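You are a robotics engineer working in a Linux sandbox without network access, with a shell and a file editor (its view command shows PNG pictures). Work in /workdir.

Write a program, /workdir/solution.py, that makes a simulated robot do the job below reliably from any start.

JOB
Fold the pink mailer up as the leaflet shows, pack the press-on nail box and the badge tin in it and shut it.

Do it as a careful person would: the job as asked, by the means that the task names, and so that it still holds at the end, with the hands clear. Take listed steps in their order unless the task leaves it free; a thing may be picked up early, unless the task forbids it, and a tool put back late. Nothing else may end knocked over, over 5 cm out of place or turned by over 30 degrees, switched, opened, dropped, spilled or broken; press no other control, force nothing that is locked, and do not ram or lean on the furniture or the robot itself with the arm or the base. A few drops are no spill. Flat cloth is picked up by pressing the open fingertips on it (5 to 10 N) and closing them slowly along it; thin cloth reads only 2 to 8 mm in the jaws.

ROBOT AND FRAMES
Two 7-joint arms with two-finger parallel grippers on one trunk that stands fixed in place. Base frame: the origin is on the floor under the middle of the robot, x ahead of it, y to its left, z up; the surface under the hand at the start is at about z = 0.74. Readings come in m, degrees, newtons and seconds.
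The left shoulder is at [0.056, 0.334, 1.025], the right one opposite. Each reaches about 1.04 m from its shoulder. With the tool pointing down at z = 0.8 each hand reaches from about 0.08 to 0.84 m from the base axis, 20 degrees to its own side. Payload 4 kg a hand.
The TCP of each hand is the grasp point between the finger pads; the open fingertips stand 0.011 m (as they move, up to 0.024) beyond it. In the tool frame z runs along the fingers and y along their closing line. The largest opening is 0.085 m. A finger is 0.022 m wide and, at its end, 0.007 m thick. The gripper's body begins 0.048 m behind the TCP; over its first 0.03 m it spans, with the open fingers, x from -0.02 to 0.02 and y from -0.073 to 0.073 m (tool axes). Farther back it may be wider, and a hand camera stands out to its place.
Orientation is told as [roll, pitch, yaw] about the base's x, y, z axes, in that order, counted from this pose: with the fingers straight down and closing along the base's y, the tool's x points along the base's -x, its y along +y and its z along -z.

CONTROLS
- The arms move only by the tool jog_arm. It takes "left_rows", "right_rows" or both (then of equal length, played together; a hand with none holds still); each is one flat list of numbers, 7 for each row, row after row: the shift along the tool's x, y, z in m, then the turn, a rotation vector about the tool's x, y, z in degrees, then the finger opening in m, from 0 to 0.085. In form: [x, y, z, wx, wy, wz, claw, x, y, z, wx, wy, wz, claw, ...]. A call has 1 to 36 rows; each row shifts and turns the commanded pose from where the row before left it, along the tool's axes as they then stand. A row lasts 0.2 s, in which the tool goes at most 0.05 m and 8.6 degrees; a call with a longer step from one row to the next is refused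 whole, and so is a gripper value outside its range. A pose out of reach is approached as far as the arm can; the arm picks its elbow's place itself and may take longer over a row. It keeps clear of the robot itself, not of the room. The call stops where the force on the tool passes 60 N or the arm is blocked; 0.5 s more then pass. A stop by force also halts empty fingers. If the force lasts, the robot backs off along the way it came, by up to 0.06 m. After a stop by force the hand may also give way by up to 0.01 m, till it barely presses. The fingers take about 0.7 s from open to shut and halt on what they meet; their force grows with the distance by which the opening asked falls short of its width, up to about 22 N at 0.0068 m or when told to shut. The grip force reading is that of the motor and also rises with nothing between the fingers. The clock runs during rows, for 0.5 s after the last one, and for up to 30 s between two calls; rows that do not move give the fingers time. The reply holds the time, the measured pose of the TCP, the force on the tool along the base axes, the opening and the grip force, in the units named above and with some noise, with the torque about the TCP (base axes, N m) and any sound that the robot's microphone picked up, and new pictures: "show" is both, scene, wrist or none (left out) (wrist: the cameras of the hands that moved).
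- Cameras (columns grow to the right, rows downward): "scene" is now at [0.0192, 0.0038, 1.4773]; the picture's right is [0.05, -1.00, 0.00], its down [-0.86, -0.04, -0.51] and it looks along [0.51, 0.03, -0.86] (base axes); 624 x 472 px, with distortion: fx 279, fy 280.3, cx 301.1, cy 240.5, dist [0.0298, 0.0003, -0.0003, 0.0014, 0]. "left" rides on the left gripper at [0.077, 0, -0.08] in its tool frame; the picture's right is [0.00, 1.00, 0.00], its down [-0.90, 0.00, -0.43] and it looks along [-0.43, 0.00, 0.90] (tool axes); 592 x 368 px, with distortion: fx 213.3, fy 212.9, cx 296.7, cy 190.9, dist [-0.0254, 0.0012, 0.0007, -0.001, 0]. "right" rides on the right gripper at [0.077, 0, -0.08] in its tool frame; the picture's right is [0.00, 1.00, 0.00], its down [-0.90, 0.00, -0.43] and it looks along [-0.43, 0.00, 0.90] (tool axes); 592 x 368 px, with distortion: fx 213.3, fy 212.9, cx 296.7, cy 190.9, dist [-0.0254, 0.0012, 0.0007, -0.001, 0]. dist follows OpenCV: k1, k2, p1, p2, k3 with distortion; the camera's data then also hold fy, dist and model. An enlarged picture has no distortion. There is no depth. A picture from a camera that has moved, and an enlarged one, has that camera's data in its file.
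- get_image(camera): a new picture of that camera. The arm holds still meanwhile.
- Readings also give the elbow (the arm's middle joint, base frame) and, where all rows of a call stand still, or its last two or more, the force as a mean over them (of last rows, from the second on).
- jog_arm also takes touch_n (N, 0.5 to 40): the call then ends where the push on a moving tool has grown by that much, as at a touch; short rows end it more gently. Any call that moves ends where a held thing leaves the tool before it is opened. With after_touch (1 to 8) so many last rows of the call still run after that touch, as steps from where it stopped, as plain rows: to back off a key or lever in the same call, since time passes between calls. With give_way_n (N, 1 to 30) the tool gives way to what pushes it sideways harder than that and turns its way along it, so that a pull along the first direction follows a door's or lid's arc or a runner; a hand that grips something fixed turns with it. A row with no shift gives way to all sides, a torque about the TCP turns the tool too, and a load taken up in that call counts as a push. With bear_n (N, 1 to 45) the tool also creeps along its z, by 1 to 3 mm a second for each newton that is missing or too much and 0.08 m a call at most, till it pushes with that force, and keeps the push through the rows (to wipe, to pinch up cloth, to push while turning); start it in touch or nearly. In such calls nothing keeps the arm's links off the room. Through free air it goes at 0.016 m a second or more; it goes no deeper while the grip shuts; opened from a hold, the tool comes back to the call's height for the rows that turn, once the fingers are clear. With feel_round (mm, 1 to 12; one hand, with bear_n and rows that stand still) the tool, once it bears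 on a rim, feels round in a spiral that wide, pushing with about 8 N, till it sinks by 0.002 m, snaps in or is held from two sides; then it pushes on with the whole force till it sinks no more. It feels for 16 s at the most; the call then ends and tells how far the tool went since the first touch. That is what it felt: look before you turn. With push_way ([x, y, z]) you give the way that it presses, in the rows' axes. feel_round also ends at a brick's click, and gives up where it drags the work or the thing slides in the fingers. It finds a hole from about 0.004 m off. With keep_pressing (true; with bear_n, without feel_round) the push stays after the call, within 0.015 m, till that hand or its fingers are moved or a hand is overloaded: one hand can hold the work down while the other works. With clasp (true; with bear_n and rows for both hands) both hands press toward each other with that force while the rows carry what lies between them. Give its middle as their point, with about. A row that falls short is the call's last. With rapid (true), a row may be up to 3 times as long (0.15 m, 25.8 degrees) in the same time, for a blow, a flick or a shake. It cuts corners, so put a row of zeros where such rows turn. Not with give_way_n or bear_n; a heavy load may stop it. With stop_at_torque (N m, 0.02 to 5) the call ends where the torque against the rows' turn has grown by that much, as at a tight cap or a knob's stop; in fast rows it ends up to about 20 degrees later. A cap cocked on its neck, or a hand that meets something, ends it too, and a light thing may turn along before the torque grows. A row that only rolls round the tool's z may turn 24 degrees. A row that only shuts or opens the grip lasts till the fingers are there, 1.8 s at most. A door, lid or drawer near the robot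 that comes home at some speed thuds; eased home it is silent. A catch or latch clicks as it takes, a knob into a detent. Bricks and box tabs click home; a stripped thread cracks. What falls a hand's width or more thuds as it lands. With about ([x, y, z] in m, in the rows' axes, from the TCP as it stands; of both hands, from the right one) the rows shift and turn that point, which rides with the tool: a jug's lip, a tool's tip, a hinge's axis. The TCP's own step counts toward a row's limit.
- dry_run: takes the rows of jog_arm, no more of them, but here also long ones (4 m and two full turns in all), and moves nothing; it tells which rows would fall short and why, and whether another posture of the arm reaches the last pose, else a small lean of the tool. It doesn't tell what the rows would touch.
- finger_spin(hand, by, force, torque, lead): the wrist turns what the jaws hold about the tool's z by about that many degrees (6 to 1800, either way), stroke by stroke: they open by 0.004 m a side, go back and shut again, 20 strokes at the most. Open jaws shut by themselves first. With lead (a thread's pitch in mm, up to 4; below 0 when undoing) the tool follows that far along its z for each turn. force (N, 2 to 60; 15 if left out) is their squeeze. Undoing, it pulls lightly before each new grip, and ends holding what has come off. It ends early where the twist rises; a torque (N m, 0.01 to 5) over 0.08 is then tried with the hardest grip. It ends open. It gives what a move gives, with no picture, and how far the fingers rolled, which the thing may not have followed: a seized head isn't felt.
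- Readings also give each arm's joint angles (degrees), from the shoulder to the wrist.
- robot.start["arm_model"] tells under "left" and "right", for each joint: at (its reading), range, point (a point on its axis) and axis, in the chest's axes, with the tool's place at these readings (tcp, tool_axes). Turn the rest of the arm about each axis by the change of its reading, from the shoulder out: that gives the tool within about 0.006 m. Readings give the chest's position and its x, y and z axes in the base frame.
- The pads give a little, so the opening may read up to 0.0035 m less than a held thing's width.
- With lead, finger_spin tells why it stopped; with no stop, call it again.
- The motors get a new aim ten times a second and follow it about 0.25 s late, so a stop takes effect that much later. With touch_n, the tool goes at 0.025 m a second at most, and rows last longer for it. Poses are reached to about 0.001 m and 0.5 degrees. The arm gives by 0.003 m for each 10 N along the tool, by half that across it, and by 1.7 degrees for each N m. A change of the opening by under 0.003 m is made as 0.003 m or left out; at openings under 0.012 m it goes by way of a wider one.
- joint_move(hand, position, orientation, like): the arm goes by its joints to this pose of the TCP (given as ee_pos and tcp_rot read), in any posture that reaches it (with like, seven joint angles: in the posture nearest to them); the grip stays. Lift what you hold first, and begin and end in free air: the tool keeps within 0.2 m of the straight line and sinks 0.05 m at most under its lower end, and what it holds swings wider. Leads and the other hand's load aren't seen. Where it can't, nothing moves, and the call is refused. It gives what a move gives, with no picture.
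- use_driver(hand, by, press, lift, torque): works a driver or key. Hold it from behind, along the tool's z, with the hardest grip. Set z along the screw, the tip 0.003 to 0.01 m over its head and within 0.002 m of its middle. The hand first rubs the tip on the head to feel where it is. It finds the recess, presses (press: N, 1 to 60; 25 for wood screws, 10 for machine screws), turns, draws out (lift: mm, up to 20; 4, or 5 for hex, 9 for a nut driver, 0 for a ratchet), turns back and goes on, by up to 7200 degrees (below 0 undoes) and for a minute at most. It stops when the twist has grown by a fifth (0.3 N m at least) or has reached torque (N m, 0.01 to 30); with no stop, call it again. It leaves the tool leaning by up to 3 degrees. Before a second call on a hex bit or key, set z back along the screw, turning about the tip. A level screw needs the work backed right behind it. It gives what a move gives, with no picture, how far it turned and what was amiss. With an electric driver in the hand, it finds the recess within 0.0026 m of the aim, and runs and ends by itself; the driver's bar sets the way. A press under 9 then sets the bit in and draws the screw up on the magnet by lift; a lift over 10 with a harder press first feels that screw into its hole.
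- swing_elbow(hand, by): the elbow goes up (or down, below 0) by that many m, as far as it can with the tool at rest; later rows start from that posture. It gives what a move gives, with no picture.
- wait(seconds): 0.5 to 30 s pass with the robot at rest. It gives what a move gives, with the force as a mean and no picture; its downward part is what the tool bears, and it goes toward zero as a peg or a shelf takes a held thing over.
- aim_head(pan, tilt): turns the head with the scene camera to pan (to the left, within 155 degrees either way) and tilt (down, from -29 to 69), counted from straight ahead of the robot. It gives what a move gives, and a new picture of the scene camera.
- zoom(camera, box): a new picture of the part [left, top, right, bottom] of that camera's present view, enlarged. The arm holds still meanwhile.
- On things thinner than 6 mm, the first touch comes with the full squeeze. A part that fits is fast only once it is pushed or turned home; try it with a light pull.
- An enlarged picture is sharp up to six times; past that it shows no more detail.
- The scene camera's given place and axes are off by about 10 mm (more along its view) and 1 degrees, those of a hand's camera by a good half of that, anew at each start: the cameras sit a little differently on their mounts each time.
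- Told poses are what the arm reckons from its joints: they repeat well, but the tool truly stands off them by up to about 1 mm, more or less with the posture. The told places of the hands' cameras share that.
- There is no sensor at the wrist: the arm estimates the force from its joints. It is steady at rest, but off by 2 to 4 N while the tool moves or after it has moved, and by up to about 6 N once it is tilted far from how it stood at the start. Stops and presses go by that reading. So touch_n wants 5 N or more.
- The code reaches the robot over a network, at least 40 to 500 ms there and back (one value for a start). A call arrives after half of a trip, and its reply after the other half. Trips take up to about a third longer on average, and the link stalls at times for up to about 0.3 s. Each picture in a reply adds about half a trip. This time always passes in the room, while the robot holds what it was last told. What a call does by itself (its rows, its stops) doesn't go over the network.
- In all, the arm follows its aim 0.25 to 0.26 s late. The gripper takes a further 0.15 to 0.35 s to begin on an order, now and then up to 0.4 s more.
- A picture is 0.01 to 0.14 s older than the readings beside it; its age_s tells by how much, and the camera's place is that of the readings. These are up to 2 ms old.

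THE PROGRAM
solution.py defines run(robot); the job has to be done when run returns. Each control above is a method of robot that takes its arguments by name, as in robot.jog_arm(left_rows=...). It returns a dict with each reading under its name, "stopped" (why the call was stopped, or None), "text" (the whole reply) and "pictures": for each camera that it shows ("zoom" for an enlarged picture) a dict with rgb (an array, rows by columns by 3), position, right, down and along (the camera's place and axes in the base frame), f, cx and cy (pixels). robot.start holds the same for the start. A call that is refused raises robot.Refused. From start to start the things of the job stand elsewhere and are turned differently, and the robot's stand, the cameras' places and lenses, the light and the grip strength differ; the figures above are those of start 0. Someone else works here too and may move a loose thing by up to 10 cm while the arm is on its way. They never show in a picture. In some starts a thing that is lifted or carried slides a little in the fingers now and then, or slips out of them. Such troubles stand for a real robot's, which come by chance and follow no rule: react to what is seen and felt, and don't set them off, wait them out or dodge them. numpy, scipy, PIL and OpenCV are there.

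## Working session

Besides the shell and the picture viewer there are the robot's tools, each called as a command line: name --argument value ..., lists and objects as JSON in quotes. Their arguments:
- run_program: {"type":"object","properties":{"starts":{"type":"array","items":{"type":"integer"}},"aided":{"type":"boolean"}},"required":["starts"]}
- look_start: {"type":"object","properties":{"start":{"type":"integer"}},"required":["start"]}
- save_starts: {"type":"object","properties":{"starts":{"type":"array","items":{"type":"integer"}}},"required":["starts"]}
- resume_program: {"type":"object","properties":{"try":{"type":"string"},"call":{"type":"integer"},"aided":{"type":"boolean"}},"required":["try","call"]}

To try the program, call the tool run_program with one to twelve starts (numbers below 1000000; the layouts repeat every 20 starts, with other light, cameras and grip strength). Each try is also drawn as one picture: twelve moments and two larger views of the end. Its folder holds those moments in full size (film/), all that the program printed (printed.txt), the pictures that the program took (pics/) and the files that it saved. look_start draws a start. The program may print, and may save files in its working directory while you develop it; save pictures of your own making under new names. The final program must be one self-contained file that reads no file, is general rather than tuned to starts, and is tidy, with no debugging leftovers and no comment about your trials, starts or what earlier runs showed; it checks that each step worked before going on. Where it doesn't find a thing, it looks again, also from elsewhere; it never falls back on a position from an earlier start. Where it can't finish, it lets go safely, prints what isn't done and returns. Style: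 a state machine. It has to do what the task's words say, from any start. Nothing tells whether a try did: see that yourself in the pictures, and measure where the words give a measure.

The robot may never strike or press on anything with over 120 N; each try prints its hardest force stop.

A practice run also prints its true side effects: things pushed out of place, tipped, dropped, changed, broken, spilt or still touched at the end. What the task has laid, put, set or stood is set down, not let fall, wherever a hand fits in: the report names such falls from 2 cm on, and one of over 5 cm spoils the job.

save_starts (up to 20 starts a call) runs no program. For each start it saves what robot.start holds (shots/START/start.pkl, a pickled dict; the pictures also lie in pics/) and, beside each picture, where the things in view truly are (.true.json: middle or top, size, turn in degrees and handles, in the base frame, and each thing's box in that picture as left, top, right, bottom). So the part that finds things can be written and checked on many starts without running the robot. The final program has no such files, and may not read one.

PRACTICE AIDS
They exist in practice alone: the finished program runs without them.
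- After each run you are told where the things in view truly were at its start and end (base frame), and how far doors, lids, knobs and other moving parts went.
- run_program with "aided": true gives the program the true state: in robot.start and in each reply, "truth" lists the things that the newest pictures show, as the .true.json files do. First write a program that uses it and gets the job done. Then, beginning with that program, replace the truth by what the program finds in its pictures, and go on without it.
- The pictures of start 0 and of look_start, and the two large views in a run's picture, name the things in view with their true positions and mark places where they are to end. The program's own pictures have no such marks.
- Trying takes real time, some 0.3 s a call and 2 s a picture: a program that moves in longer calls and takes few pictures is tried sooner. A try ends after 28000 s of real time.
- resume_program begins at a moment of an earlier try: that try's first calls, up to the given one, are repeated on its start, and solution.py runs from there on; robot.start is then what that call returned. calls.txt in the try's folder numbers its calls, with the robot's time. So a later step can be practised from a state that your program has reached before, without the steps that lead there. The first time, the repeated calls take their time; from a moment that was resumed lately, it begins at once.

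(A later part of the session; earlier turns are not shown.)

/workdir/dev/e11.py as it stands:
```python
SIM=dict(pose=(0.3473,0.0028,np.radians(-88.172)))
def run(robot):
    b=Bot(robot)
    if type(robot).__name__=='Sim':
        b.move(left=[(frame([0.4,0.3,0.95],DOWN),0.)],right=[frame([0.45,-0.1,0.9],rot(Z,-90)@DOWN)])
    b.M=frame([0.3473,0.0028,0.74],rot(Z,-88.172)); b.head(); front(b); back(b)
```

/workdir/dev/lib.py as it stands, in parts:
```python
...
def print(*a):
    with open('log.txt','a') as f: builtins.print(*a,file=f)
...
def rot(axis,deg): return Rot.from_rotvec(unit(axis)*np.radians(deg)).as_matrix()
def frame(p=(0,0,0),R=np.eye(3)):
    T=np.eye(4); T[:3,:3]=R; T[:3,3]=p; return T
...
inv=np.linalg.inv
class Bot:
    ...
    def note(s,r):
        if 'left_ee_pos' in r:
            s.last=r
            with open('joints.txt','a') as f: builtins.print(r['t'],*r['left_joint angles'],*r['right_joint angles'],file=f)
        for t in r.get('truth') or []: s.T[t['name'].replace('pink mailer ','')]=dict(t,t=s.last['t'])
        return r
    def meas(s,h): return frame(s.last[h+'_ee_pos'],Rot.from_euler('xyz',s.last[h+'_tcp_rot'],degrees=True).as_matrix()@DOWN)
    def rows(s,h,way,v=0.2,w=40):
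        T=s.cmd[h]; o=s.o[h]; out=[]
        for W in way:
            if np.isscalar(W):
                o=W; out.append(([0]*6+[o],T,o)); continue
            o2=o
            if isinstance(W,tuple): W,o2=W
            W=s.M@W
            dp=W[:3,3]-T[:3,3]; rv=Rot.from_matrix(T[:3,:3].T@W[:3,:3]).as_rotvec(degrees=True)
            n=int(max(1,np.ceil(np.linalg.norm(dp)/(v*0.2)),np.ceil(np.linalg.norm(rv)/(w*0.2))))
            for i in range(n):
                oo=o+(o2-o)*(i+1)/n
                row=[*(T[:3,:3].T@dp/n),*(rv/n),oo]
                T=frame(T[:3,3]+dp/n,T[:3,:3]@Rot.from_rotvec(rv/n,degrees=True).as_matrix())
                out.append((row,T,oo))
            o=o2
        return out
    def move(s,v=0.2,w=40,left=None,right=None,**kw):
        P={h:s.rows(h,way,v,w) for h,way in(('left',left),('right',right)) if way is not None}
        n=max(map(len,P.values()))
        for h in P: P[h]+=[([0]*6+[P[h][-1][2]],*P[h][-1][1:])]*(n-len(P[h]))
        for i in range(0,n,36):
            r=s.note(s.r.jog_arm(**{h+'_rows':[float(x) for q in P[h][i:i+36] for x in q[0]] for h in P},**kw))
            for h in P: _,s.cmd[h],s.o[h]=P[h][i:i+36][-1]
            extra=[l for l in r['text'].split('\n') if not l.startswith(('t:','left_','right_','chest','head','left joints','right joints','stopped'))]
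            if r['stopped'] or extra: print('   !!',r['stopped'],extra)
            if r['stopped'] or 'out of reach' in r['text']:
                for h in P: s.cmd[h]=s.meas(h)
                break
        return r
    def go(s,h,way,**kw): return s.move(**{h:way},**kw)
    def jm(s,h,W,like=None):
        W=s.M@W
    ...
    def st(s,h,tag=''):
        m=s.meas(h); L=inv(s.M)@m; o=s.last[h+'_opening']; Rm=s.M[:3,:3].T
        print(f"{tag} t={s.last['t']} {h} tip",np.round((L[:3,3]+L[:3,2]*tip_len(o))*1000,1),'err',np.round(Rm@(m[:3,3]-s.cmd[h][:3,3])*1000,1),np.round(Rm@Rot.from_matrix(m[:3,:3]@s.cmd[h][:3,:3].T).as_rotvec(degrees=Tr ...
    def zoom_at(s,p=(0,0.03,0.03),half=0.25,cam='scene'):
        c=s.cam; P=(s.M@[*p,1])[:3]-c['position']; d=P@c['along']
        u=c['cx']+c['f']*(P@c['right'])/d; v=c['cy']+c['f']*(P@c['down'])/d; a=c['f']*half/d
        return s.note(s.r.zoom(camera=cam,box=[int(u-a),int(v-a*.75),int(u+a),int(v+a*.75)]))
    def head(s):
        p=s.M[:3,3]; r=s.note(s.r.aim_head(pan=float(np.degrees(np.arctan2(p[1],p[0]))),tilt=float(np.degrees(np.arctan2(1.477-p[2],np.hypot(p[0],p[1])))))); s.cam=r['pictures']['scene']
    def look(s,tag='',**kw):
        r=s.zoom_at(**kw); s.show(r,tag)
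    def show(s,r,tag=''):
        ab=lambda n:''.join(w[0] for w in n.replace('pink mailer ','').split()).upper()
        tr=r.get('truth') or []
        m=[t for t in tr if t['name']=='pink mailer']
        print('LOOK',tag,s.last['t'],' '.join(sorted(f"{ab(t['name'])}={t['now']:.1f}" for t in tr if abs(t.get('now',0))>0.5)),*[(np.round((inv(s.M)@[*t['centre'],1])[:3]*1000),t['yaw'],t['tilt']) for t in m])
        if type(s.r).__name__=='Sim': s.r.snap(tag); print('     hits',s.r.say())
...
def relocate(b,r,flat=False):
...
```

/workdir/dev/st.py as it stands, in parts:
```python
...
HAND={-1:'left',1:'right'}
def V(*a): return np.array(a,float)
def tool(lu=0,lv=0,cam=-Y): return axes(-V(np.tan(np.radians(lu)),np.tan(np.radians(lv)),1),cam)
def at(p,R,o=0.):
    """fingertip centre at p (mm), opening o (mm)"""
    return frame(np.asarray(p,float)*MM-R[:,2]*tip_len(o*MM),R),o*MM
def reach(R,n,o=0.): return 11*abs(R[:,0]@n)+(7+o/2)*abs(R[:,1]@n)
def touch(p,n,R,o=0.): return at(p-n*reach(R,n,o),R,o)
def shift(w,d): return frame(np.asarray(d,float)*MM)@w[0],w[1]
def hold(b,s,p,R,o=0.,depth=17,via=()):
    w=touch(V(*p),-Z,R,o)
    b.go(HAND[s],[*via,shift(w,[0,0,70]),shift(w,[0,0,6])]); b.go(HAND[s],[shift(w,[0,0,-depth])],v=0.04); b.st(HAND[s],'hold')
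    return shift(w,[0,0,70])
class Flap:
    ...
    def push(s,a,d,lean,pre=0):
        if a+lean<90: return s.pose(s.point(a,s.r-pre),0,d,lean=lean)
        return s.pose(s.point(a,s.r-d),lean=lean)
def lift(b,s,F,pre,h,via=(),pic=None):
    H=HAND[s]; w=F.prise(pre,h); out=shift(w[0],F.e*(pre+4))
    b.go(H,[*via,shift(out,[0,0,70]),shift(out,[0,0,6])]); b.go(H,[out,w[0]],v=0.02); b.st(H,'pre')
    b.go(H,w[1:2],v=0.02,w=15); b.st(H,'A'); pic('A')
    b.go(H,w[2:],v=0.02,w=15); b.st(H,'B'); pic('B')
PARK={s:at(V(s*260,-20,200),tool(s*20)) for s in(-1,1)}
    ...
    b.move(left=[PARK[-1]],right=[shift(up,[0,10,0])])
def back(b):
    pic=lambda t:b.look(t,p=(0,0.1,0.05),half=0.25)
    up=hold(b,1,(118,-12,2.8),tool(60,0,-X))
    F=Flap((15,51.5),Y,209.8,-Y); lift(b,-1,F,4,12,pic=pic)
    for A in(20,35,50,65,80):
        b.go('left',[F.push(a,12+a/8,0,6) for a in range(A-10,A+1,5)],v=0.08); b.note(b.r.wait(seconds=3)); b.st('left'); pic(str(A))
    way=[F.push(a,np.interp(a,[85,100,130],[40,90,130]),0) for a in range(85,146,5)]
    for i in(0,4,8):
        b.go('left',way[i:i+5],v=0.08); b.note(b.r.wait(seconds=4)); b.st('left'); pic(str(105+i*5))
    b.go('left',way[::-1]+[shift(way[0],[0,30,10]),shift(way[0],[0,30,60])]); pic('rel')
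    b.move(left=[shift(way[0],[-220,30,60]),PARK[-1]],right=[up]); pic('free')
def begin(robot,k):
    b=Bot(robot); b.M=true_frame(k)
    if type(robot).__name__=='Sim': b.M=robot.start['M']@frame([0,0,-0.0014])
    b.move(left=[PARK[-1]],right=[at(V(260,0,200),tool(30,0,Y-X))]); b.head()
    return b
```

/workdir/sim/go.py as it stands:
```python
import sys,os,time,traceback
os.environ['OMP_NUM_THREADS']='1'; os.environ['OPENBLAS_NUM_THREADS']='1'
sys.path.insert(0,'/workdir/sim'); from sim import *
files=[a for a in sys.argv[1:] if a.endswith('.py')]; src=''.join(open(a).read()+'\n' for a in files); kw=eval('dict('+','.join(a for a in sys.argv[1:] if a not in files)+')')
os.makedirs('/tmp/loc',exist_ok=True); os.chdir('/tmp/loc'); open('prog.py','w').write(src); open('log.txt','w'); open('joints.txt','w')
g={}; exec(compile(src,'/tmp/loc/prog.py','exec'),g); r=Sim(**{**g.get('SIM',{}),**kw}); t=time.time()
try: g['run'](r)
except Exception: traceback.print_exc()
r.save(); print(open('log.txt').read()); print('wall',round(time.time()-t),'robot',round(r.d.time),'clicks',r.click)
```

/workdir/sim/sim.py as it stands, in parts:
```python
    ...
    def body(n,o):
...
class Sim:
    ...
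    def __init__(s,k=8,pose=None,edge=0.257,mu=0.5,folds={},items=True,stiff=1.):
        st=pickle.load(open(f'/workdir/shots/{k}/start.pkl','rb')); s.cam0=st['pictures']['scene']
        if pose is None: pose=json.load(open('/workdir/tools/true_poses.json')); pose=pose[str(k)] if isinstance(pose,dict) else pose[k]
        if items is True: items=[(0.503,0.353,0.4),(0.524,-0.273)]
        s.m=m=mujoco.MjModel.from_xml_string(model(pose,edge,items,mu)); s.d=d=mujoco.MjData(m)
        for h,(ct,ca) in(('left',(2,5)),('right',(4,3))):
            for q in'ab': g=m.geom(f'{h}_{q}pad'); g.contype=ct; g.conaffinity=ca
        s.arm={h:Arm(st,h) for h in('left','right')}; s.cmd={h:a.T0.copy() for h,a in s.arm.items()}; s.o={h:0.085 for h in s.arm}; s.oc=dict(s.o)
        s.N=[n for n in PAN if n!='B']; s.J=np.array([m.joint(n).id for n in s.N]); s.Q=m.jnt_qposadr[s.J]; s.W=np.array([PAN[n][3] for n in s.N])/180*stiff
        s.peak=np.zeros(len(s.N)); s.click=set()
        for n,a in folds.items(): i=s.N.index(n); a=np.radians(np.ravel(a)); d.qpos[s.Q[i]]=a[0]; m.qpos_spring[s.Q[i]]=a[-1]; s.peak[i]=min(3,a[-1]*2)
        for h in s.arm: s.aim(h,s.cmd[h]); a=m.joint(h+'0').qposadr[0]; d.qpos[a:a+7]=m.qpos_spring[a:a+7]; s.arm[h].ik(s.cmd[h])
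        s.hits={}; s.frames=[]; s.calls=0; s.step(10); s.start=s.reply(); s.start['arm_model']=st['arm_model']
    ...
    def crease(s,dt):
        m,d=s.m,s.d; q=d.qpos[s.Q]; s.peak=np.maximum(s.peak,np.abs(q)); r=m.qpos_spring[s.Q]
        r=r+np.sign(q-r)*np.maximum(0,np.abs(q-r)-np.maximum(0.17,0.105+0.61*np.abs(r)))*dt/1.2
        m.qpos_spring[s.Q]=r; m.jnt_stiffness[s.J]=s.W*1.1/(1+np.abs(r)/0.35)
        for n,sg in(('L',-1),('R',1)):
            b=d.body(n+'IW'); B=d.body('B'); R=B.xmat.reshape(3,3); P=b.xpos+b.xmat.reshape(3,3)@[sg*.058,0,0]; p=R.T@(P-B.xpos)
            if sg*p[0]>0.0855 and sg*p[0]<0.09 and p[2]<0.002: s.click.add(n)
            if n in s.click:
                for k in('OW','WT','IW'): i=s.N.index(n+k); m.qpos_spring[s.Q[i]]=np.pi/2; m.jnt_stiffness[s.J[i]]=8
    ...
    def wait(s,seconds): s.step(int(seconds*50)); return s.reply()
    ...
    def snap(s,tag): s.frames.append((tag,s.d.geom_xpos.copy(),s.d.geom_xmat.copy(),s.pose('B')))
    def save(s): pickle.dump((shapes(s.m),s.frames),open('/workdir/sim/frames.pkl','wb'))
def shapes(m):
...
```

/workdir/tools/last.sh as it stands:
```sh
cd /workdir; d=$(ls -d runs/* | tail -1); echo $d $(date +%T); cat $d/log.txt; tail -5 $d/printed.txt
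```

```bash
. /workdir/tools/last.sh | cut -c1-140
```

```text
runs/018_start8 00:30:07
hold t=20.2 right tip [-1.3 20.3  7.6] err [-1.5 -0.7 16.4] [ 0.2 -0.5  0.3] F [ 5.5 -3.3 33.1] o 0.0844
pre t=26.2 left tip [   0.6 -121.3    0.9] err [-0.1 -4.2  0.9] [-0.5 -0.2 -0.6] F [ -0.7 -11.4   2.6] o 0.0456
A t=27.5 left tip [   0.2 -120.     2. ] err [-0.5 -3.1 -0.5] [-0.2  0.  -0.8] F [-1.2 -6.1  0.7] o 0.046
LOOK A 27.5 FW=2.6 (array([-0.,  1.,  1.]), -88.0, 0)
B t=30.4 left tip [  -0.7 -118.4    1.5] err [-0.7 -2.9 -0.5] [-0.3  0.2 -0.2] F [-1.4 -9.4  2.2] o 0.046
LOOK B 30.4 FW=3.5 (array([-1.,  2.,  1.]), -88.0, 0)
 t=33.6 left tip [  -0.6 -108.4   23. ] err [-0.6 -2.5 -0. ] [-0.3 -0.1 -0.1] F [-2.9 -8.7  0.7] o 0.046
LOOK 35 33.6 FW=30.0 (array([-1.,  3.,  1.]), -88.0, 0)
 t=43.2 left tip [  0.6 -25.6  30.9] err [ 0.5 -0.1  4. ] [ 0.5 -0.3 -0.1] F [-2.2 -2.9  8. ] o 0.046
LOOK 145 43.2 FW=138.2 LFE=-7.2 RFE=-7.2 (array([-1.,  3.,  1.]), -88.0, 0)
LOOK rel 47.6 FW=80.9 LFE=-0.9 RFE=-0.9 (array([-1.,  3.,  1.]), -88.0, 0)
   !! stopped in row 3 (right hand): the held thing left the tool; the commanded pose is now the measured one []
hold t=55.7 right tip [118.1 -12.6  11.7] err [ 0.5 -0.8 15.8] [ 0.8  1.6 -0. ] F [ 4.1  4.7 42.7] o 0.0
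pre t=61.0 left tip [ 11.6 274.5   1.5] err [-2.7  4.4  1.4] [ 0.7  0.1 -0.2] F [-2.8  7.6  1.4] o 0.0464
A t=62.6 left tip [ 10.6 273.5   7.7] err [-3.2  3.5  1.1] [ 0.5 -0.  -0.2] F [-3.7  4.8  1. ] o 0.0468
LOOK A 62.6 BW=1.9 FW=80.9 L=2.2 RFE=-0.9 (array([-1.,  1.,  2.]), -88.0, 0)
B t=65.8 left tip [ 12.7 272.5   3.6] err [-2.3  4.   1.5] [0.5 0.1 0.4] F [-1.7  6.2  0.8] o 0.0464
LOOK B 65.8 BW=2.2 FW=80.9 L=2.4 RFE=-0.9 (array([-2.,  1.,  2.]), -88.0, 0)
 t=72.3 left tip [ 11.9 259.7  58. ] err [-3.   5.   2.6] [0.7 0.1 0.4] F [-2.5  7.7  2.9] o 0.0464
LOOK 20 72.3 BW=8.8 FW=80.9 L=12.8 RFE=-0.9 TF=5.2 (array([-2., -0.,  2.]), -87.0, 0)
 t=78.8 left tip [ 12.7 232.4 102.2] err [-2.3  2.1  1.4] [0.3 0.1 0.2] F [-1.   2.7  2.5] o 0.0464
LOOK 35 78.8 BW=10.4 FW=80.9 L=29.9 RFE=-0.9 TF=6.5 (array([-2., -0.,  2.]), -87.0, 0)
 t=85.3 left tip [ 14.1 194.3 138.7] err [-0.8 -0.3  0.3] [ 0.1  0.2 -0.1] F [-1.2  1.2 -0.1] o 0.0464
LOOK 50 85.3 BW=15.5 FW=80.9 L=43.1 RFE=-0.9 TF=6.0 (array([-2., -0.,  2.]), -87.0, 1)
 t=91.8 left tip [ 14.5 149.1 165.5] err [-0.4 -0.8  0. ] [ 0.1  0.2 -0.1] F [-1.4  0.7  0.6] o 0.0464
LOOK 65 91.8 BW=20.8 FW=80.9 L=55.7 RFE=-0.9 TF=5.7 (array([-2., -0.,  2.]), -87.0, 0)
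 t=98.5 left tip [ 14.5  98.  179.9] err [-0.5 -1.3 -0. ] [ 0.   0.2 -0.1] F [-0.5  1.   1.6] o 0.0464
LOOK 80 98.5 BW=4.7 FW=80.9 L=25.7 RFE=-0.9 TF=0.8 (array([-2., -0.,  2.]), -87.0, 0)
 t=107.3 left tip [ 15.3  34.1 111.9] err [ 0.4 -0.4  0.8] [ 0.   0.2 -0.1] F [-0.5 -1.5  2.2] o 0.0464
LOOK 105 107.3 BW=4.7 FW=80.9 L=25.7 LFE=-0.9 RFE=-0.9 TF=0.8 (array([-2., -0.,  2.]), -87.0, 0)
 t=114.7 left tip [14.7 13.4 73.9] err [-0.3 -0.6  0.8] [ 0.   0.2 -0.1] F [-1.9 -0.1  1.3] o 0.0464
LOOK 125 114.7 BW=4.7 FW=80.9 L=25.7 LFE=-0.9 RFE=-0.9 (array([-2., -0.,  2.]), -87.0, 0)
 t=122.1 left tip [15.2 -2.4 48.7] err [ 0.2 -0.3  0.3] [ 0.   0.2 -0.1] F [-1.2 -0.7  0.9] o 0.0464
LOOK 145 122.1 BW=4.7 FW=80.9 L=25.7 LFE=-0.9 RFE=-0.9 (array([-2., -0.,  2.]), -87.0, 0)
LOOK rel 126.7 BW=4.7 FW=80.9 L=25.7 LFE=-0.9 RFE=-0.9 TF=0.8 (array([-2., -0.,  2.]), -87.0, 0)
LOOK free 131.0 BW=4.9 FW=80.9 L=25.7 LFE=-0.9 RFE=-0.9 (array([-1.,  1.,  6.]), -87.0, 5)
```

```bash
cd /workdir; python - <<'E'
s=open('sim/sim.py').read()
a=s.index("        r=r+np.sign(q-r)"); b=s.index("        for n,sg in(('L',-1),('R',1)):\n            b=d.body")
s=s[:a]+"""        pk=np.maximum(s.peak,0.227); back=0.227+0.42*(pk-0.227); late=0.2+0.35*(pk-0.227)
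        r=np.clip(r,q-back,q+back); r=r+np.sign(q-r)*np.maximum(0,np.abs(q-r)-late)*dt/4
        m.qpos_spring[s.Q]=r; m.jnt_stiffness[s.J]=s.W*0.25/back
"""+s[b:]
s=s.replace("s.peak[i]=min(3,a[-1]*2)","s.peak[i]=abs(a[-1])/0.62+0.1")
open('sim/sim.py','w').write(s)
s=open('dev/lib.py').read()
s=s.replace("""    def move(s,v=0.2,w=40,left=None,right=None,**kw):
""","""    def move(s,v=0.2,w=40,left=None,right=None,**kw):
        import re
""").replace("""        for i in range(0,n,36):
            r=s.note""","""        for i in range(0,n,36):
            r=s.note""").replace("""                for h in P: s.cmd[h]=s.meas(h)
                break""","""                for h in P: s.cmd[h]=s.meas(h)
                if r['stopped'] and 'left the tool' in r['stopped']:
                    k=i+int(re.search(r'row (\\d+)',r['stopped'])[1])-1
                    return s.move(v,w,**{h:[(inv(s.M)@q[1],q[2]) for q in P[h][k:]] for h in P},**kw)
                break""")
s=s.replace("np.ceil(np.linalg.norm(dp)/(v*0.2)),np.ceil(np.linalg.norm(rv)/(w*0.2))","np.ceil(np.linalg.norm(dp)/(v*0.2)-1e-6),np.ceil(np.linalg.norm(rv)/(w*0.2)-1e-6)")
s=s.replace("if abs(t.get('now',0))>0.5","if abs(t.get('now',0))>1.5").replace("={t['now']:.1f}","={t['now']:.0f}")
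s=s.replace("*[(np.round((inv(s.M)@[*t['centre'],1])[:3]*1000),t['yaw'],t['tilt']) for t in m]","*['|%.0f %.0f %.0f y%.1f t%.0f'%(*(inv(s.M)@[*t['centre'],1])[:3]*1000,t['yaw'],t['tilt']) for t in m]")
open('dev/lib.py','w').write(s)
s=open('dev/st.py').read()
a=s.index("def back(b):"); b=s.index("def begin")
s=s[:a]+'''def wait(b,t): b.note(b.r.wait(seconds=t))
def back(b):
    pic=lambda t:b.look(t,p=(0,0.1,0.05),half=0.25)
    up=hold(b,1,(118,-12,2.8),tool(60,0,-X))
    F=Flap((15,51.5),Y,209.8,-Y,o=56); lift(b,-1,F,3,20,pic=pic)
    e=lambda a:F.push(a,np.interp(a,[8,30,75,85,100,130],[20,15,12,25,70,110]),0,np.interp(a,[8,20],[2.5,1]))
    for A in(20,50,80):
        b.go('left',[e(a) for a in range(max(10,A-25),A+1,5)],v=0.08); b.st('left'); pic(str(A))
    way=[e(a) for a in range(85,146,5)]
    b.go('left',way,v=0.08); wait(b,5); b.st('left'); pic('145')
    b.go('left',way[::-1]+[shift(way[0],[0,30,10]),shift(way[0],[0,30,50])]); pic('rel')
    b.move(left=[shift(way[0],[-220,30,50]),PARK[-1]],right=[up]); pic('free')
def earpose(s,t,a,R,r=36,z=9):
    G=rot(Z,-s*t*a); n=G@(-t*Y); p=V(s*90,t*51.5,0)+G@(s*X*r)-1.4*n
    return touch(p+Z*(z+reach(R,Z)),n,R)
def ears(b,s):
    pic=lambda t:b.look(t,p=(s*0.05,0.0,0.03),half=0.2); H=HAND[s]
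    up=hold(b,-s,(-s*60,-5,2.8),tool(-s*12,-12,-Y),40,via=[at(V(-s*100,-10,110),tool(-s*20,0,s*X-Y))])
    for t in(-1,1):
        R=lambda a:tool(s*np.interp(a,[40,130],[30,0]),np.interp(a,[40,130],[0,-20]),-Y) if t>0 else tool(0,0,-Y)
        way=[earpose(s,t,a,R(a)) for a in(-20,0,20,40,60,80,100,120,140,160)]
        b.go(H,[shift(way[0],[s*60,-40*(t>0),70]),shift(way[0],[s*45,0,10]),way[0]]); b.go(H,way[:6],v=0.06); b.st(H); pic('80')
        b.go(H,way[6:],v=0.06); wait(b,4); b.st(H); pic('160')
        out=earpose(s,t,70,R(70),62)
        b.go(H,[earpose(s,t,a,R(a),38) for a in(140,120,100,80)]+[out,shift(out,[s*20,0,60])],v=0.1); pic('rel')
    b.move(**{H:[PARK[s]],HAND[-s]:[up,shift(up,[-s*100,0,40])]})
'''+s[b:]
open('dev/st.py','w').write(s)
E
sed -i 's/front(b); back(b)/front(b); back(b); ears(b,-1); ears(b,1)/' dev/e11.py
python sim/go.py dev/lib.py dev/st.py dev/e11.py | cut -c1-170 | grep -v "^ t=" | tail -n +18 | sed -E 's/(B|ROW)\/[lr]_[ab]pad:[0-9]+ ?//g'
```

```text
LOOK A 40.6 BW=3 FW=82 L=3 |-0 -0 2 y-88.0 t0
     hits TF/l_apad:6 l_bpad/table:1
B t=42.9 left tip [ 14.4 271.5   1.7] err [-0.6  2.2  0. ] [0.1 0.  0.1] F [-1.4  4.8  0. ] o 0.0544
LOOK B 42.9 BW=2 FW=82 L=2 |-0 -0 2 y-88.0 t0
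     hits TF/l_apad:3 TF/l_bpad:5
LOOK 20 44.4 BW=10 FW=82 L=10 TF=4 |-0 -0 2 y-87.9 t0
     hits TF/l_apad:2 TF/l_bpad:4 
LOOK 50 47.3 BW=40 FW=82 L=12 TF=4 |-0 -0 2 y-87.9 t0
     hits TF/l_apad:1 TF/l_bpad:3 
LOOK 80 50.2 BW=71 FW=82 L=11 TF=4 |-0 -0 1 y-87.9 t0
     hits TF/l_bpad:2 
LOOK 145 59.1 BW=76 FW=82 L=103 |-0 -1 1 y-87.9 t0
     hits TF/l_bpad:7 TF/l_apad:1 TF/l_aknuckle:6 TF/l_bknuckle:6 L/l_bpad:3 L/l_apad:2
LOOK rel 62.6 BW=40 FW=82 L=58 |-0 -1 2 y-87.9 t0
     hits L/l_apad:1 L/l_bpad:2 TF/l_bpad:1
LOOK free 65.1 BW=40 FW=82 L=58 |-0 -1 1 y-87.9 t0
     hits 
hold t=69.9 right tip [60.2 -4.9  8.9] err [-0.2  0.2 15.7] [-0.3 -1.2  0. ] F [-0.5  0.4 34.5] o 0.0382
LOOK 80 74.5 BW=40 FW=98 L=58 LFE=20 |8 15 2 y-98.2 t0
     hits LFE/l_bknuckle:14 LFE/l_bpad:11 LFE/LOW:11 LFE/l_bcoupler:4 FW/l_bfollower:2 FW/l_bcoupler:17
LOOK 160 80.4 BW=40 FW=97 L=58 LFE=19 |42 12 1 y-98.9 t0
     hits FW/l_bcoupler:39 LFE/LOW:10 LFE/l_bknuckle:14 LFE/l_bpad:13 LFE/l_bback:5 FW/r_aknuckle:6 FW/l_bfollower:11 FW/l_bback:3
LOOK rel 82.9 BW=40 FW=82 L=58 LFE=5 |42 15 1 y-100.8 t0
     hits FW/l_bback:2 FW/r_aknuckle:8 LFE/LOW:6 LFE/l_bknuckle:14 LFE/l_bpad:12 LFE/l_bback:5 FW/l_bcoupler:12 FW/l_bfollower:10 LFE/l_bcoupler:5 LFE/l_bfoll
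LOOK 80 87.7 BW=40 FW=82 L=58 LFE=5 |42 15 1 y-100.8 t0
     hits 
LOOK 160 93.8 BW=40 FW=82 L=58 LFE=10 |42 15 1 y-100.9 t0
     hits LFE/l_bknuckle:1 LFE/l_aknuckle:23 LFE/l_aback:5
LOOK rel 96.7 BW=40 FW=82 L=58 LFE=10 |42 15 1 y-100.9 t0
     hits LFE/l_aknuckle:1 LFE/l_bknuckle:1 LFE/l_bpad:1
   !! force []
   !! force []
hold t=102.9 left tip [-65.5 -12.6  56.5] err [0. 0. 0.] [0. 0. 0.] F [ 0.3 -0.4  3.9] o 0.0381
LOOK 80 107.3 BW=40 FW=82 L=58 LFE=10 |35 61 1 y-124.0 t0
     hits LFE/l_apad:61 LFE/LOW:25 LBE/LOW:2 RFE/r_aback:34 RFE/r_apad:4 RLW/r_body:1 RLW/r_box:1 RLW/r_wrist:1 
LOOK 160 113.2 BW=40 FW=76 L=58 LFE=10 |25 50 1 y-130.2 t0
     hits FW/r_acoupler:1
LOOK rel 115.7 BW=40 FW=82 L=58 LFE=10 |25 51 1 y-130.0 t0
     hits FW/r_acoupler:0
LOOK 80 120.5 BW=40 FW=82 L=60 LFE=10 |9 47 1 y-124.4 t0
     hits RLW/r_bknuckle:2 RLW/r_bpad:0 RLW/r_bcoupler:1 RLW/r_box:1
LOOK 160 126.6 BW=40 FW=82 L=58 LFE=10 |9 47 1 y-124.4 t0
     hits RLW/r_box:1
LOOK rel 129.5 BW=40 FW=82 L=58 LFE=10 |9 47 1 y-124.4 t0
     hits 

wall 12 robot 131 clicks set()
```

```bash
cd /workdir; cat > sim/clr.py <<'E'
import sys; sys.path.insert(0,'/workdir/sim')
from sim import *
import builtins
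exec(open('/workdir/dev/lib.py').read()); exec(open('/workdir/dev/st.py').read()); print=builtins.print
S=Sim(pose=(0.46,0,0),edge=-0.1,items=False); m,d=S.m,S.d; M=frame([0.46,0,0.74])
m.geom('table').size[:2]=2
G={h:[g for g in range(m.ngeom) if m.geom(g).name.startswith(h+'_')] for h in('left','right')}
C=[g for g in range(m.ngeom) if '.' in m.geom(g).name or m.geom(g).name=='table']; NM=[m.geom(g).name for g in range(m.ngeom)]
def put(h,w):
    T=M@w[0]; a=m.joint(h+'0').qposadr[0]; d.qpos[a:a+3]=T[:3,3]; mujoco.mju_mat2Quat(d.qpos[a+3:a+7],T[:3,:3].ravel())
    q=np.arctan2(37,44)-np.arcsin((0.037-(0.0854-w[1])/2)/0.0575); d.qpos[a+7:a+15]=[q,0,q,-q]*2
def gap(folds,w,skip=('pad','back'),touching=(),other=None):
    for n,q in zip(S.N,S.Q): d.qpos[q]=np.radians(folds.get(n,0))
    put('left',w)
    if other: put('right',other)
    mujoco.mj_kinematics(m,d); best=(0.03,'')
    for g in G['left']:
        for c in C+(G['right'] if other else []):
            if NM[g].endswith(skip) and (NM[c].split('.')[0] in touching): continue
            if NM[c]!='table' and np.linalg.norm(d.geom_xpos[g]-d.geom_xpos[c])>m.geom_rbound[g]+m.geom_rbound[c]+best[0]: continue
            x=mujoco.mj_geomDistance(m,d,g,c,0.03,None)
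            if x<best[0]: best=(x,NM[g][5:]+'/'+NM[c])
    return round(best[0]*1000,1),best[1]
E
python - <<'E'
s=open('/workdir/dev/st.py').read()
a=s.index("def earpose"); b=s.index("def ears")
s=s[:a]+'''def earwall(a): return 82+(np.interp(a,[0,15,60,90,160],[0,12,6,0,-13]))
def earpose(s,t,a,R,r=36,z=24):
    G=rot(X,t*(earwall(a)-90))@rot(Z,-s*t*a); n=G@(-t*Y)
    return touch(V(s*90,t*51.5,1.4)+G@V(s*r,0,z)-1.4*n,n,R)
'''+s[b:]
s=s.replace("np.interp(a,[8,30,75,85,100,130],[20,15,12,25,70,110])","np.interp(a,[8,30,75,85,100,130],[20,15,12,18,30,100])")
open('/workdir/dev/st.py','w').write(s)
E
cat > /tmp/a.py <<'E'
exec(open('/workdir/sim/clr.py').read())
import itertools
for t,E in((-1,'F'),(1,'B')):
  for A in([-20,0,30,60,90,120,140,160],[-20,0,30,60],[90,120,140,160]):
    res=[]
    for lu,lv,yaw in itertools.product([0,15,30,45],[-40,-25,-10,0,10],[-90,-60,-30,0,30,60,90]):
        R=tool(-lu,lv,rot(Z,yaw)@-Y); best=(99,)
        for a in A:
            best=min(best,gap({'FW':82,'BW':82,E+'W':earwall(a),'L'+E+'E':max(a,0),**({'LFE':92} if t>0 else {})},earpose(-1,t,a,R),touching=('L'+E+'E',))+(a,))
            if best[0]<0: break
        res.append((best,lu,lv,yaw))
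    print(E,A,*sorted(res)[::-1][:5],sep='\n  ')
E
time python /tmp/a.py
```

```text
F
  [-20, 0, 30, 60, 90, 120, 140, 160]
  ((0.0, 'bpad/table', 0), 45, -10, 30)
  ((0.0, 'bpad/FW.0', 140), 30, 0, -30)
  ((0.0, 'bknuckle/LFE.0', 120), 0, -10, -30)
  ((0.0, 'bback/table', 30), 30, 0, -60)
  ((0.0, 'bback/table', 30), 15, -10, -90)
F
  [-20, 0, 30, 60]
  ((16.8, 'apad/table', -20), 30, -25, 30)
  ((16.7, 'apad/table', -20), 15, -25, 90)
  ((15.7, 'apad/table', -20), 30, -10, -60)
  ((14.7, 'apad/table', -20), 30, -25, 0)
  ((14.0, 'bpad/table', -20), 30, -40, -90)
F
  [90, 120, 140, 160]
  ((10.6, 'apad/FW.0', 160), 15, 10, 30)
  ((9.2, 'aback/FW.0', 160), 15, -10, 90)
  ((7.6, 'aknuckle/LFE.0', 160), 45, -10, 30)
  ((0.0, 'bpad/table', 120), 30, 0, -60)
  ((0.0, 'bpad/table', 90), 15, 10, 60)
B
  [-20, 0, 30, 60, 90, 120, 140, 160]
  ((0.0, 'bback/table', 30), 45, -40, -30)
  ((0.0, 'bback/LOW.0', 60), 30, -25, -60)
  ((0.0, 'bback/BW.0', 140), 30, -10, 90)
  ((0.0, 'apad/table', 140), 30, -10, -60)
  ((0.0, 'apad/LWT.0', 30), 45, -10, -30)
B
  [-20, 0, 30, 60]
  ((6.6, 'bcoupler/LLW.0', -20), 30, -25, -30)
  ((0.0, 'bpad/table', 30), 30, -40, -60)
  ((0.0, 'bpad/table', -20), 45, -10, 0)
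  ((0.0, 'bpad/LOW.0', 30), 45, -25, 90)
  ((0.0, 'bknuckle/LBE.0', -20), 30, -40, 90)
B
  [90, 120, 140, 160]
  ((0.0, 'bpad/table', 160), 15, -10, -90)
  ((0.0, 'bpad/table', 120), 45, -40, -30)
  ((0.0, 'bpad/L.0', 160), 45, -25, 60)
  ((0.0, 'bpad/BW.0', 160), 15, -10, 0)
  ((0.0, 'bpad/BW.0', 120), 30, -10, -30)
real	0m6.263s
user	0m6.362s
sys	0m0.088s
```

```bash
cd /workdir; python - <<'E'
s=open('sim/clr.py').read()
s=s[:s.index("def gap(")]+'''PTS={}
for n,(par,h,ax,w,polys) in PAN.items():
    P=[]
    for p in polys:
        p=np.array(p,float)
        for a,b in zip(p,np.roll(p,1,0)): P+=list(np.linspace(a,b,int(np.linalg.norm(a-b)/2.5)+2))
        P+=[(x,y) for x in np.arange(p[:,0].min(),p[:,0].max(),6) for y in np.arange(p[:,1].min(),p[:,1].max(),6) if cv2.pointPolygonTest(np.float32(p),(x,y),False)>0]
    PTS[n]=np.c_[np.array(P)-h,np.zeros(len(P))]/1e3
LAB=np.concatenate([[n]*len(p) for n,p in PTS.items()])
CUBE=np.array([(a,b,c) for a in(-1,0,1) for b in(-1,0,1) for c in(-1,-.5,0,.5,1)]); CYL=np.array([(np.cos(a),np.sin(a),c) for a in np.arange(12)*np.pi/6 for c in np.linspace(-1,1,7)])
def sdf(g,P):
    L=np.abs((P-d.geom_xpos[g])@d.geom_xmat[g].reshape(3,3)); z=m.geom_size[g]
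    q=L-z if m.geom_type[g]==6 else np.c_[np.hypot(L[:,0],L[:,1])-z[0],L[:,2]-z[1]]
    return np.linalg.norm(np.maximum(q,0),axis=1)+np.minimum(q.max(1),0)
def gpts(g): z=m.geom_size[g]; return (CUBE*z if m.geom_type[g]==6 else CYL*z[[0,0,1]])@d.geom_xmat[g].reshape(3,3).T+d.geom_xpos[g]
def gap(folds,w,skip=('pad','back'),touching=(),other=None):
    for n,q in zip(S.N,S.Q): d.qpos[q]=np.radians(folds.get(n,0))
    put('left',w)
    if other: put('right',other)
    mujoco.mj_kinematics(m,d); best=(0.03,'')
    P=np.concatenate([p@d.body(n).xmat.reshape(3,3).T+d.body(n).xpos for n,p in PTS.items()]); ex=np.isin(LAB,touching)*1.
    if other: O=np.concatenate([gpts(g) for g in G['right']])
    for g in G['left']:
        x=sdf(g,P)-0.0014+ex*NM[g].endswith(skip); i=x.argmin(); best=min(best,(x[i],NM[g][5:]+'/'+LAB[i]))
        if not NM[g].endswith(skip): best=min(best,(gpts(g)[:,2].min()-0.74,NM[g][5:]+'/table'))
        if other: best=min(best,(sdf(g,O).min(),NM[g][5:]+'/other'))
    return round(float(best[0])*1000,1),str(best[1])
'''
open('sim/clr.py','w').write(s)
E
time OMP_NUM_THREADS=1 python /tmp/a.py
```

```text
F
  [-20, 0, 30, 60, 90, 120, 140, 160]
  ((12.4, 'apad/FW', 160), 15, -10, 0)
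  ((11.7, 'bpad/FW', 160), 45, 0, -30)
  ((11.4, 'bpad/FW', 160), 30, 0, -30)
  ((11.4, 'aknuckle/LFE', -20), 45, 10, -30)
  ((11.3, 'aback/FW', 160), 15, 0, 60)
F
  [-20, 0, 30, 60]
  ((18.0, 'apad/LOW', 30), 30, -10, 30)
  ((17.7, 'apad/LOW', 30), 30, -10, 0)
  ((17.5, 'apad/LOW', 30), 30, -25, 30)
  ((17.2, 'bpad/LOW', 30), 15, -25, -90)
  ((17.2, 'apad/LOW', 30), 15, -25, 90)
F
  [90, 120, 140, 160]
  ((13.6, 'bpad/FW', 160), 0, 10, 0)
  ((12.4, 'apad/FW', 160), 15, -10, 0)
  ((12.2, 'apad/FW', 160), 15, 0, 0)
  ((12.1, 'apad/FW', 160), 15, 10, 0)
  ((11.9, 'bfollower/LFE', 90), 0, 0, 0)
B
  [-20, 0, 30, 60, 90, 120, 140, 160]
  ((10.3, 'bpad/BW', 160), 45, -10, 60)
  ((7.7, 'acoupler/LLW', 160), 45, -10, -60)
  ((6.9, 'bcoupler/LLW', 0), 45, -10, 30)
  ((6.2, 'bfollower/LFE', 140), 30, -25, -90)
  ((6.2, 'afollower/LFE', 140), 30, -25, 90)
B
  [-20, 0, 30, 60]
  ((14.0, 'bpad/LOW', 0), 45, 0, -90)
  ((14.0, 'apad/LOW', 0), 45, 0, 90)
  ((13.8, 'bpad/LOW', 30), 45, 10, 90)
  ((13.8, 'apad/LOW', 30), 45, 10, -90)
  ((12.2, 'bcoupler/LLW', -20), 45, 0, -60)
B
  [90, 120, 140, 160]
  ((13.4, 'bpad/BW', 160), 0, -10, 0)
  ((12.2, 'apad/BW', 160), 15, -10, 0)
  ((11.3, 'bpad/BW', 160), 45, -10, 30)
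  ((11.2, 'bpad/BW', 160), 0, -10, 30)
  ((11.1, 'bpad/BW', 160), 30, -10, 30)
real	0m25.110s
user	0m25.025s
sys	0m0.068s
```

```bash
cd /workdir; python - <<'E'
s=open('dev/st.py').read()
a=s.index("def ears"); b=s.index("def begin")
s=s[:a]+'''def inhold(b,s):
    return hold(b,s,(s*70,-3,2.8),tool(s*35,-8,-s*X),via=[at(V(s*140,-20,110),tool(s*30,-8,-s*X))])
def ears(b,s):
    pic=lambda t:b.look(t,p=(s*0.05,0.0,0.03),half=0.2); H=HAND[s]
    for t in(-1,1):
        R=tool(s*45,-10,rot(Z,-s*60)@-Y) if t>0 else tool(s*15,-5,-Y)
        way=[earpose(s,t,a,R) for a in(-20,0,20,40,60,80,100,120,140,160)]
        b.go(H,[shift(way[0],[s*60,0,50]),shift(way[0],[s*40,0,5]),way[0]]); b.go(H,way[:6],v=0.06); b.st(H); pic('80')
        b.go(H,way[6:],v=0.06); wait(b,4); b.st(H); pic('160')
        out=earpose(s,t,60,R,40)
        b.go(H,[earpose(s,t,a,R) for a in(140,120,100,80)]+[out,shift(out,[s*40,0,50])],v=0.1); pic('rel')
def side(b,s):
    pic=lambda t:b.look(t,p=(s*0.08,0.0,0.03),half=0.2); H=HAND[s]
    F=Flap((s*93.2,0),s*X,120.1,-s*X,o=46); lift(b,s,F,3.5,12,pic=pic)
    e=lambda a,d,lean,pre=0:shift(F.push(a,d,lean,pre),[0,0,0])
    b.go(H,[e(*q) for q in[(12,12,15,2.5),(18,12,30,2),(25,12,40,1),(40,15,45,0),(50,18,45,0)]],v=0.05,w=25); b.st(H); pic('50')
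    way=[e(*q) for q in[(60,30,45),(70,70,45),(80,78,45),(93,78,45)]]
    b.go(H,way,v=0.06); wait(b,3); b.st(H); pic('93')
    b.go(H,[e(70,78,45),e(45,78,55),shift(e(45,78,55),[s*60,0,0])],v=0.1); pic('rel')
def roll(b,s):
    pic=lambda t:b.look(t,p=(s*0.08,0.0,0.03),half=0.15); H=HAND[s]
    def w(u,z,lean,o):
        """inner finger's inner tip edge at (u,z)"""
        R=tool(s*lean,-8,-Y); return at(V(s*u,-5,z)+R[:,1]*np.sign(R[0,1])*s*o/2,R,o)
    b.go(H,[w(200,90,20,45),w(175,70,20,45)])
    b.go(H,[w(140,85,20,45),w(105,100,20,45),w(80,97,20,45),w(62,85,20,45),w(50,62,20,50)],v=0.06); b.st(H); pic('flat')
    b.go(H,[w(52,42,12,46),w(62,28,5,36)],v=0.04); b.st(H); pic('down')
    b.go(H,[w(72,24,0,23),w(80,22,0,15)],v=0.02); b.st(H); pic('near')
    b.go(H,[w(86,22,0,8)],v=0.02); b.st(H); pic('shut')
    b.go(H,[w(78,22,0,24),w(78,75,0,24)],v=0.08); pic('free')
def end(b,s):
    up=inhold(b,-s); ears(b,s); side(b,s); roll(b,s)
    b.move(**{HAND[s]:[PARK[s]],HAND[-s]:[up,shift(up,[-s*100,0,40])]})
'''+s[b:]
open('dev/st.py','w').write(s)
E
cat > dev/e12.py <<'E'
SIM=dict(pose=(0.45,0.0,np.radians(-90)),folds=dict(FW=82,BW=82))
def run(robot):
    b=begin(robot,8); end(b,-1)
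E
cat > tools/loc.sh <<'E'
cd /workdir; python sim/go.py dev/lib.py dev/st.py "$@" | grep -v "^ t=" | sed -E 's/(B|ROW)\/[lr]_[ab]pad:[0-9]+ ?//g' | grep -v "hits *$" | cut -c1-180
E
sh tools/loc.sh dev/e12.py
```

```text
hold t=8.1 right tip [70.  -3.1  9.4] err [ 0.1  0.  16.3] [-0.2  0.3  0. ] F [ 0.3  0.  35.9] o 0.0002
LOOK 80 13.1 BW=81 FW=84 LFE=84 RFE=-2 |0 0 1 y-90.1 t0
     hits LFE/l_bpad:2 RFE/r_bcoupler:1 LFE/l_bback:2
LOOK 160 19.0 BW=81 FW=71 LFE=160 |0 0 1 y-90.0 t0
     hits LFE/l_bback:3 RFE/r_bcoupler:1 LFE/l_bpad:2
LOOK rel 21.3 BW=81 FW=82 LFE=93 |0 0 1 y-90.0 t0
     hits LFE/l_bpad:2 LFE/l_bback:2
LOOK 80 26.5 BW=90 FW=82 LBE=77 LFE=93 |0 -0 1 y-90.0 t0
     hits LBE/l_aback:2 LBE/l_apad:2 LBE/l_bpad:2
LOOK 160 32.4 BW=67 FW=82 LBE=156 LFE=93 |0 0 1 y-90.0 t0
     hits LBE/l_bpad:3 LBE/l_bback:2
LOOK rel 34.7 BW=81 FW=82 LBE=90 LFE=93 |0 0 1 y-90.0 t0
     hits LBE/l_bpad:2
pre t=38.5 left tip [-225.4   -0.6   -0.2] err [-3.   0.   0.1] [-0.   0.2 -0.3] F [-6.5  0.   0.2] o 0.0443
A t=39.8 left tip [-224.8   -1.3    6.3] err [-2.4 -0.   0.1] [-0.   0.1 -0.3] F [-5.4 -0.1  0.2] o 0.0444
LOOK A 39.8 BW=81 FW=82 LBE=90 LFE=93 LIW=3 LOW=3 LWT=3 |0 0 1 y-90.0 t0
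     hits LIW/l_apad:6 l_bpad/table:1
B t=41.7 left tip [-223.4    0.5    1.9] err [-2.5  0.5  0.1] [ 0.   0.1 -0. ] F [-5.6  1.1  0.2] o 0.0446
LOOK B 41.7 BW=81 FW=82 LBE=90 LFE=93 LIW=3 LOW=3 LWT=3 |0 0 1 y-90.0 t0
     hits LIW/l_apad:3 LIW/l_bpad:5
LOOK 50 44.8 BW=81 FW=82 LBE=90 LFE=93 LIW=6 LOW=45 LWT=6 |0 0 1 y-90.0 t0
     hits LIW/l_apad:2 LIW/l_bpad:1
LOOK 93 49.9 BW=81 FW=82 LBE=92 LFE=93 LOW=91 |0 0 1 y-90.0 t0
     hits LIW/l_apad:2 LIW/l_bpad:2 LWT/l_apad:4 LWT/l_bpad:4 LOW/l_apad:3 LOW/l_bpad:2
LOOK rel 51.6 BW=81 FW=82 LBE=90 LFE=93 LOW=48 |0 0 1 y-90.0 t0
     hits LOW/l_apad:2 LOW/l_bpad:1
LOOK flat 58.6 BW=81 FW=82 LBE=98 LFE=99 LIW=11 LOW=92 LWT=77 |0 0 1 y-90.0 t0
     hits LIW/l_bback:2 LBE/LOW:2 LFE/LOW:2 LIW/l_bpad:4
LOOK down 59.9 BW=81 FW=82 LBE=89 LFE=90 LIW=46 LOW=90 LWT=97 |0 0 1 y-90.0 t0
     hits LBE/LOW:1 LIW/l_bpad:4 LFE/LOW:1 LBE/LWT:6 LFE/LWT:2 LOW/l_apad:8
LOOK near 61.0 BW=81 FW=82 LBE=89 LFE=89 LIW=76 LOW=89 LWT=97 |0 0 1 y-90.0 t0
     hits LFE/LWT:1 LBE/LOW:2 LBE/LWT:4 LIW/l_bpad:6 LOW/l_apad:8 LFE/LIW:0 B/LIW:1
LOOK shut 61.7 BW=81 FW=82 LBE=89 LFE=89 LIW=91 LOW=90 LWT=91 |0 0 1 y-90.0 t0
     hits B/LIW:2 LBE/LWT:1 LOW/l_apad:9 LIW/l_bpad:7 LFE/LIW:2 LBE/LOW:1 LBE/LIW:2
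LOOK free 63.2 BW=81 FW=82 LBE=90 LFE=91 LIW=90 LOW=90 LWT=90 |0 0 1 y-90.0 t0
     hits LFE/LIW:0 LOW/l_apad:1 LIW/l_bpad:2

wall 5 robot 65 clicks {'L'}
```

```bash
cd /workdir; sed -i 's/ears(b,-1); ears(b,1)/end(b,-1); end(b,1)/' dev/e11.py; sed -i 's/hold(b,s,(s\*70,-3,2.8),tool(s\*35,-8,-s\*X)/hold(b,s,(s*65,-3,2.8),tool(s*28,-8,-s*X)/' dev/st.py; sh tools/loc.sh dev/e11.py | grep -E "LOOK (145|rel|free)|!!|wall"; cat dev/lib.py dev/st.py dev/e11.py > solution.py
```

```text
LOOK 145 24.5 FW=140 LFE=-3 RFE=-3 |0 0 1 y-88.2 t0
LOOK rel 27.2 FW=82 |0 0 1 y-88.2 t0
LOOK 145 60.1 BW=139 FW=82 L=10 LBE=-3 RBE=-3 |-0 -1 1 y-87.9 t0
LOOK rel 63.6 BW=80 FW=82 |-0 -1 2 y-87.9 t0
LOOK free 66.1 BW=80 FW=82 |-0 -1 1 y-87.9 t0
   !! None ['IK left fails row 3 [-45.  22. -72. 141.  22.  23. 135.]']
   !! None ['IK left fails row 0 [-13.  68. -87. 141.  92.  63.  47.]']
LOOK rel 82.7 BW=80 FW=82 LFE=92 |-0 -1 1 y-87.9 t0
LOOK rel 96.1 BW=80 FW=82 LBE=91 LFE=92 |-0 -1 1 y-87.9 t0
LOOK rel 113.0 BW=80 FW=82 LBE=91 LFE=92 LOW=48 |0 -1 1 y-87.9 t0
LOOK free 124.6 BW=80 FW=82 LBE=91 LFE=91 LIW=90 LOW=90 LWT=90 |0 -1 1 y-87.9 t0
   !! force []
   !! None ['IK right fails row 10 [-29.  26. -59. 144.  38.  15. 112.]']
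   !! None ['IK right fails row 0 [-14.  66. -84. 144.  95.  58.  48.]']
LOOK rel 145.4 BW=80 FW=82 LBE=91 LFE=91 LIW=90 LOW=90 LWT=90 |-14 25 1 y-72.8 t0
LOOK rel 158.8 BW=80 FW=81 LBE=91 LFE=91 LIW=90 LOW=90 LWT=90 |-24 22 1 y-72.8 t0
LOOK rel 175.7 BW=80 FW=82 LBE=91 LFE=91 LIW=90 LOW=90 LWT=90 |-24 22 1 y-72.8 t0
   !! force []
   !! force []
   !! force []
LOOK free 187.4 BW=78 FW=77 LBE=90 LFE=90 LIW=90 LOW=89 LWT=90 RFE=-4 |-26 24 15 y-74.8 t14
wall 18 robot 189 clicks {'L'}
```

```bash
cd /workdir; python - <<'E'
s=open('dev/st.py').read()
a=s.index("def roll"); b=s.index("def begin")
s=s[:a]+'''def rollpose(s,u,z,lean,o):
    """inner finger's inner tip edge at (u,z)"""
    R=tool(s*lean,-8,-Y); return at(V(s*u,-5,z)+R[:,1]*np.sign(R[0,1])*s*o/2,R,o)
def roll(b,s):
    pic=lambda t:b.look(t,p=(s*0.08,0.0,0.03),half=0.15); H=HAND[s]; w=lambda *q:rollpose(s,*q)
    b.go(H,[w(220,110,20,45),w(195,75,20,45)])
    b.go(H,[w(170,72,20,45),w(140,85,20,45),w(105,100,20,45),w(80,97,20,45),w(62,85,20,45),w(50,62,20,50)],v=0.06); b.st(H); pic('flat')
    b.go(H,[w(52,42,12,46),w(62,28,5,36)],v=0.04); b.st(H); pic('down')
    b.go(H,[w(72,24,0,23),w(80,22,0,15)],v=0.02); b.st(H); pic('near')
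    b.go(H,[w(86,22,0,8),0.008,0.008],v=0.02); b.st(H); pic('shut')
    b.go(H,[w(78,22,0,24),w(78,75,0,24)],v=0.08); pic('free')
def leave(b,s,up): b.move(**{HAND[s]:[PARK[s]],HAND[-s]:[up,shift(up,[-s*100,0,40])]})
def carry(b,x):
    w=lambda z,o:at(V(30,-51.5-z*0.14,z),tool(0,-8,-X),o)
    b.go('right',[w(110,30),w(75,30),w(25,30),0.]); b.st('right')
    b.M=frame([x,0,0.74],rot(Z,-90)); b.go('right',[w(25,0)],v=0.08); b.go('right',[w(25,30),0.03,w(110,30)]); b.head(); relocate(b,b.zoom_at())
def ends(b):
    up=inhold(b,1); ears(b,-1); leave(b,-1,up)
    up=inhold(b,-1); ears(b,1); side(b,1); leave(b,1,up)
    up=inhold(b,1); side(b,-1); roll(b,-1)
    b.move(left=[rollpose(-1,78,25,0,24),rollpose(-1,90,25,0,0)],right=[up,PARK[1]]); b.go('left',[rollpose(-1,90,21,0,0)]); b.st('left')
    roll(b,1); b.move(left=[rollpose(-1,78,25,0,24),rollpose(-1,78,90,0,24),PARK[-1]],right=[PARK[1]]); b.look('done',half=0.2)
'''+s[b:]
open('dev/st.py','w').write(s)
E
sed -i 's/end(b,-1); end(b,1)/carry(b,0.45); ends(b)/' dev/e11.py; sh tools/loc.sh dev/e11.py | grep -E "LOOK (rel|free|done)|!!|wall|mailer"; cat dev/lib.py dev/st.py dev/e11.py > solution.py
```

```text
LOOK rel 27.2 FW=82 |0 0 1 y-88.2 t0
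LOOK rel 63.6 BW=80 FW=82 |-0 -1 2 y-87.9 t0
LOOK free 66.1 BW=80 FW=82 |-0 -1 1 y-87.9 t0
mailer at [  0.4497  -0.0002 -89.9738] 5
LOOK rel 89.0 BW=80 FW=82 LFE=93 |0 -0 1 y-90.0 t0
LOOK rel 102.4 BW=80 FW=82 LBE=90 LFE=93 |0 -0 1 y-90.0 t0
   !! force []
LOOK rel 123.7 BW=80 FW=82 LBE=91 LFE=92 |-10 25 1 y-74.0 t0
LOOK rel 137.1 BW=80 FW=82 LBE=90 LFE=93 |-26 18 1 y-73.2 t0
LOOK rel 154.0 BW=80 FW=82 LBE=90 LFE=93 |-26 18 1 y-73.2 t0
   !! force []
   !! force []
LOOK rel 177.9 BW=80 FW=72 LBE=90 LFE=93 |-20 31 1 y-80.1 t0
LOOK free 190.5 BW=80 FW=91 LBE=90 LFE=93 |-19 14 2 y-80.5 t0
LOOK free 204.7 BW=80 FW=82 LBE=90 LFE=92 |-20 13 1 y-79.3 t0
LOOK done 207.0 BW=80 FW=82 LBE=90 LFE=93 |-26 12 1 y-80.2 t0
wall 21 robot 207 clicks set()
```

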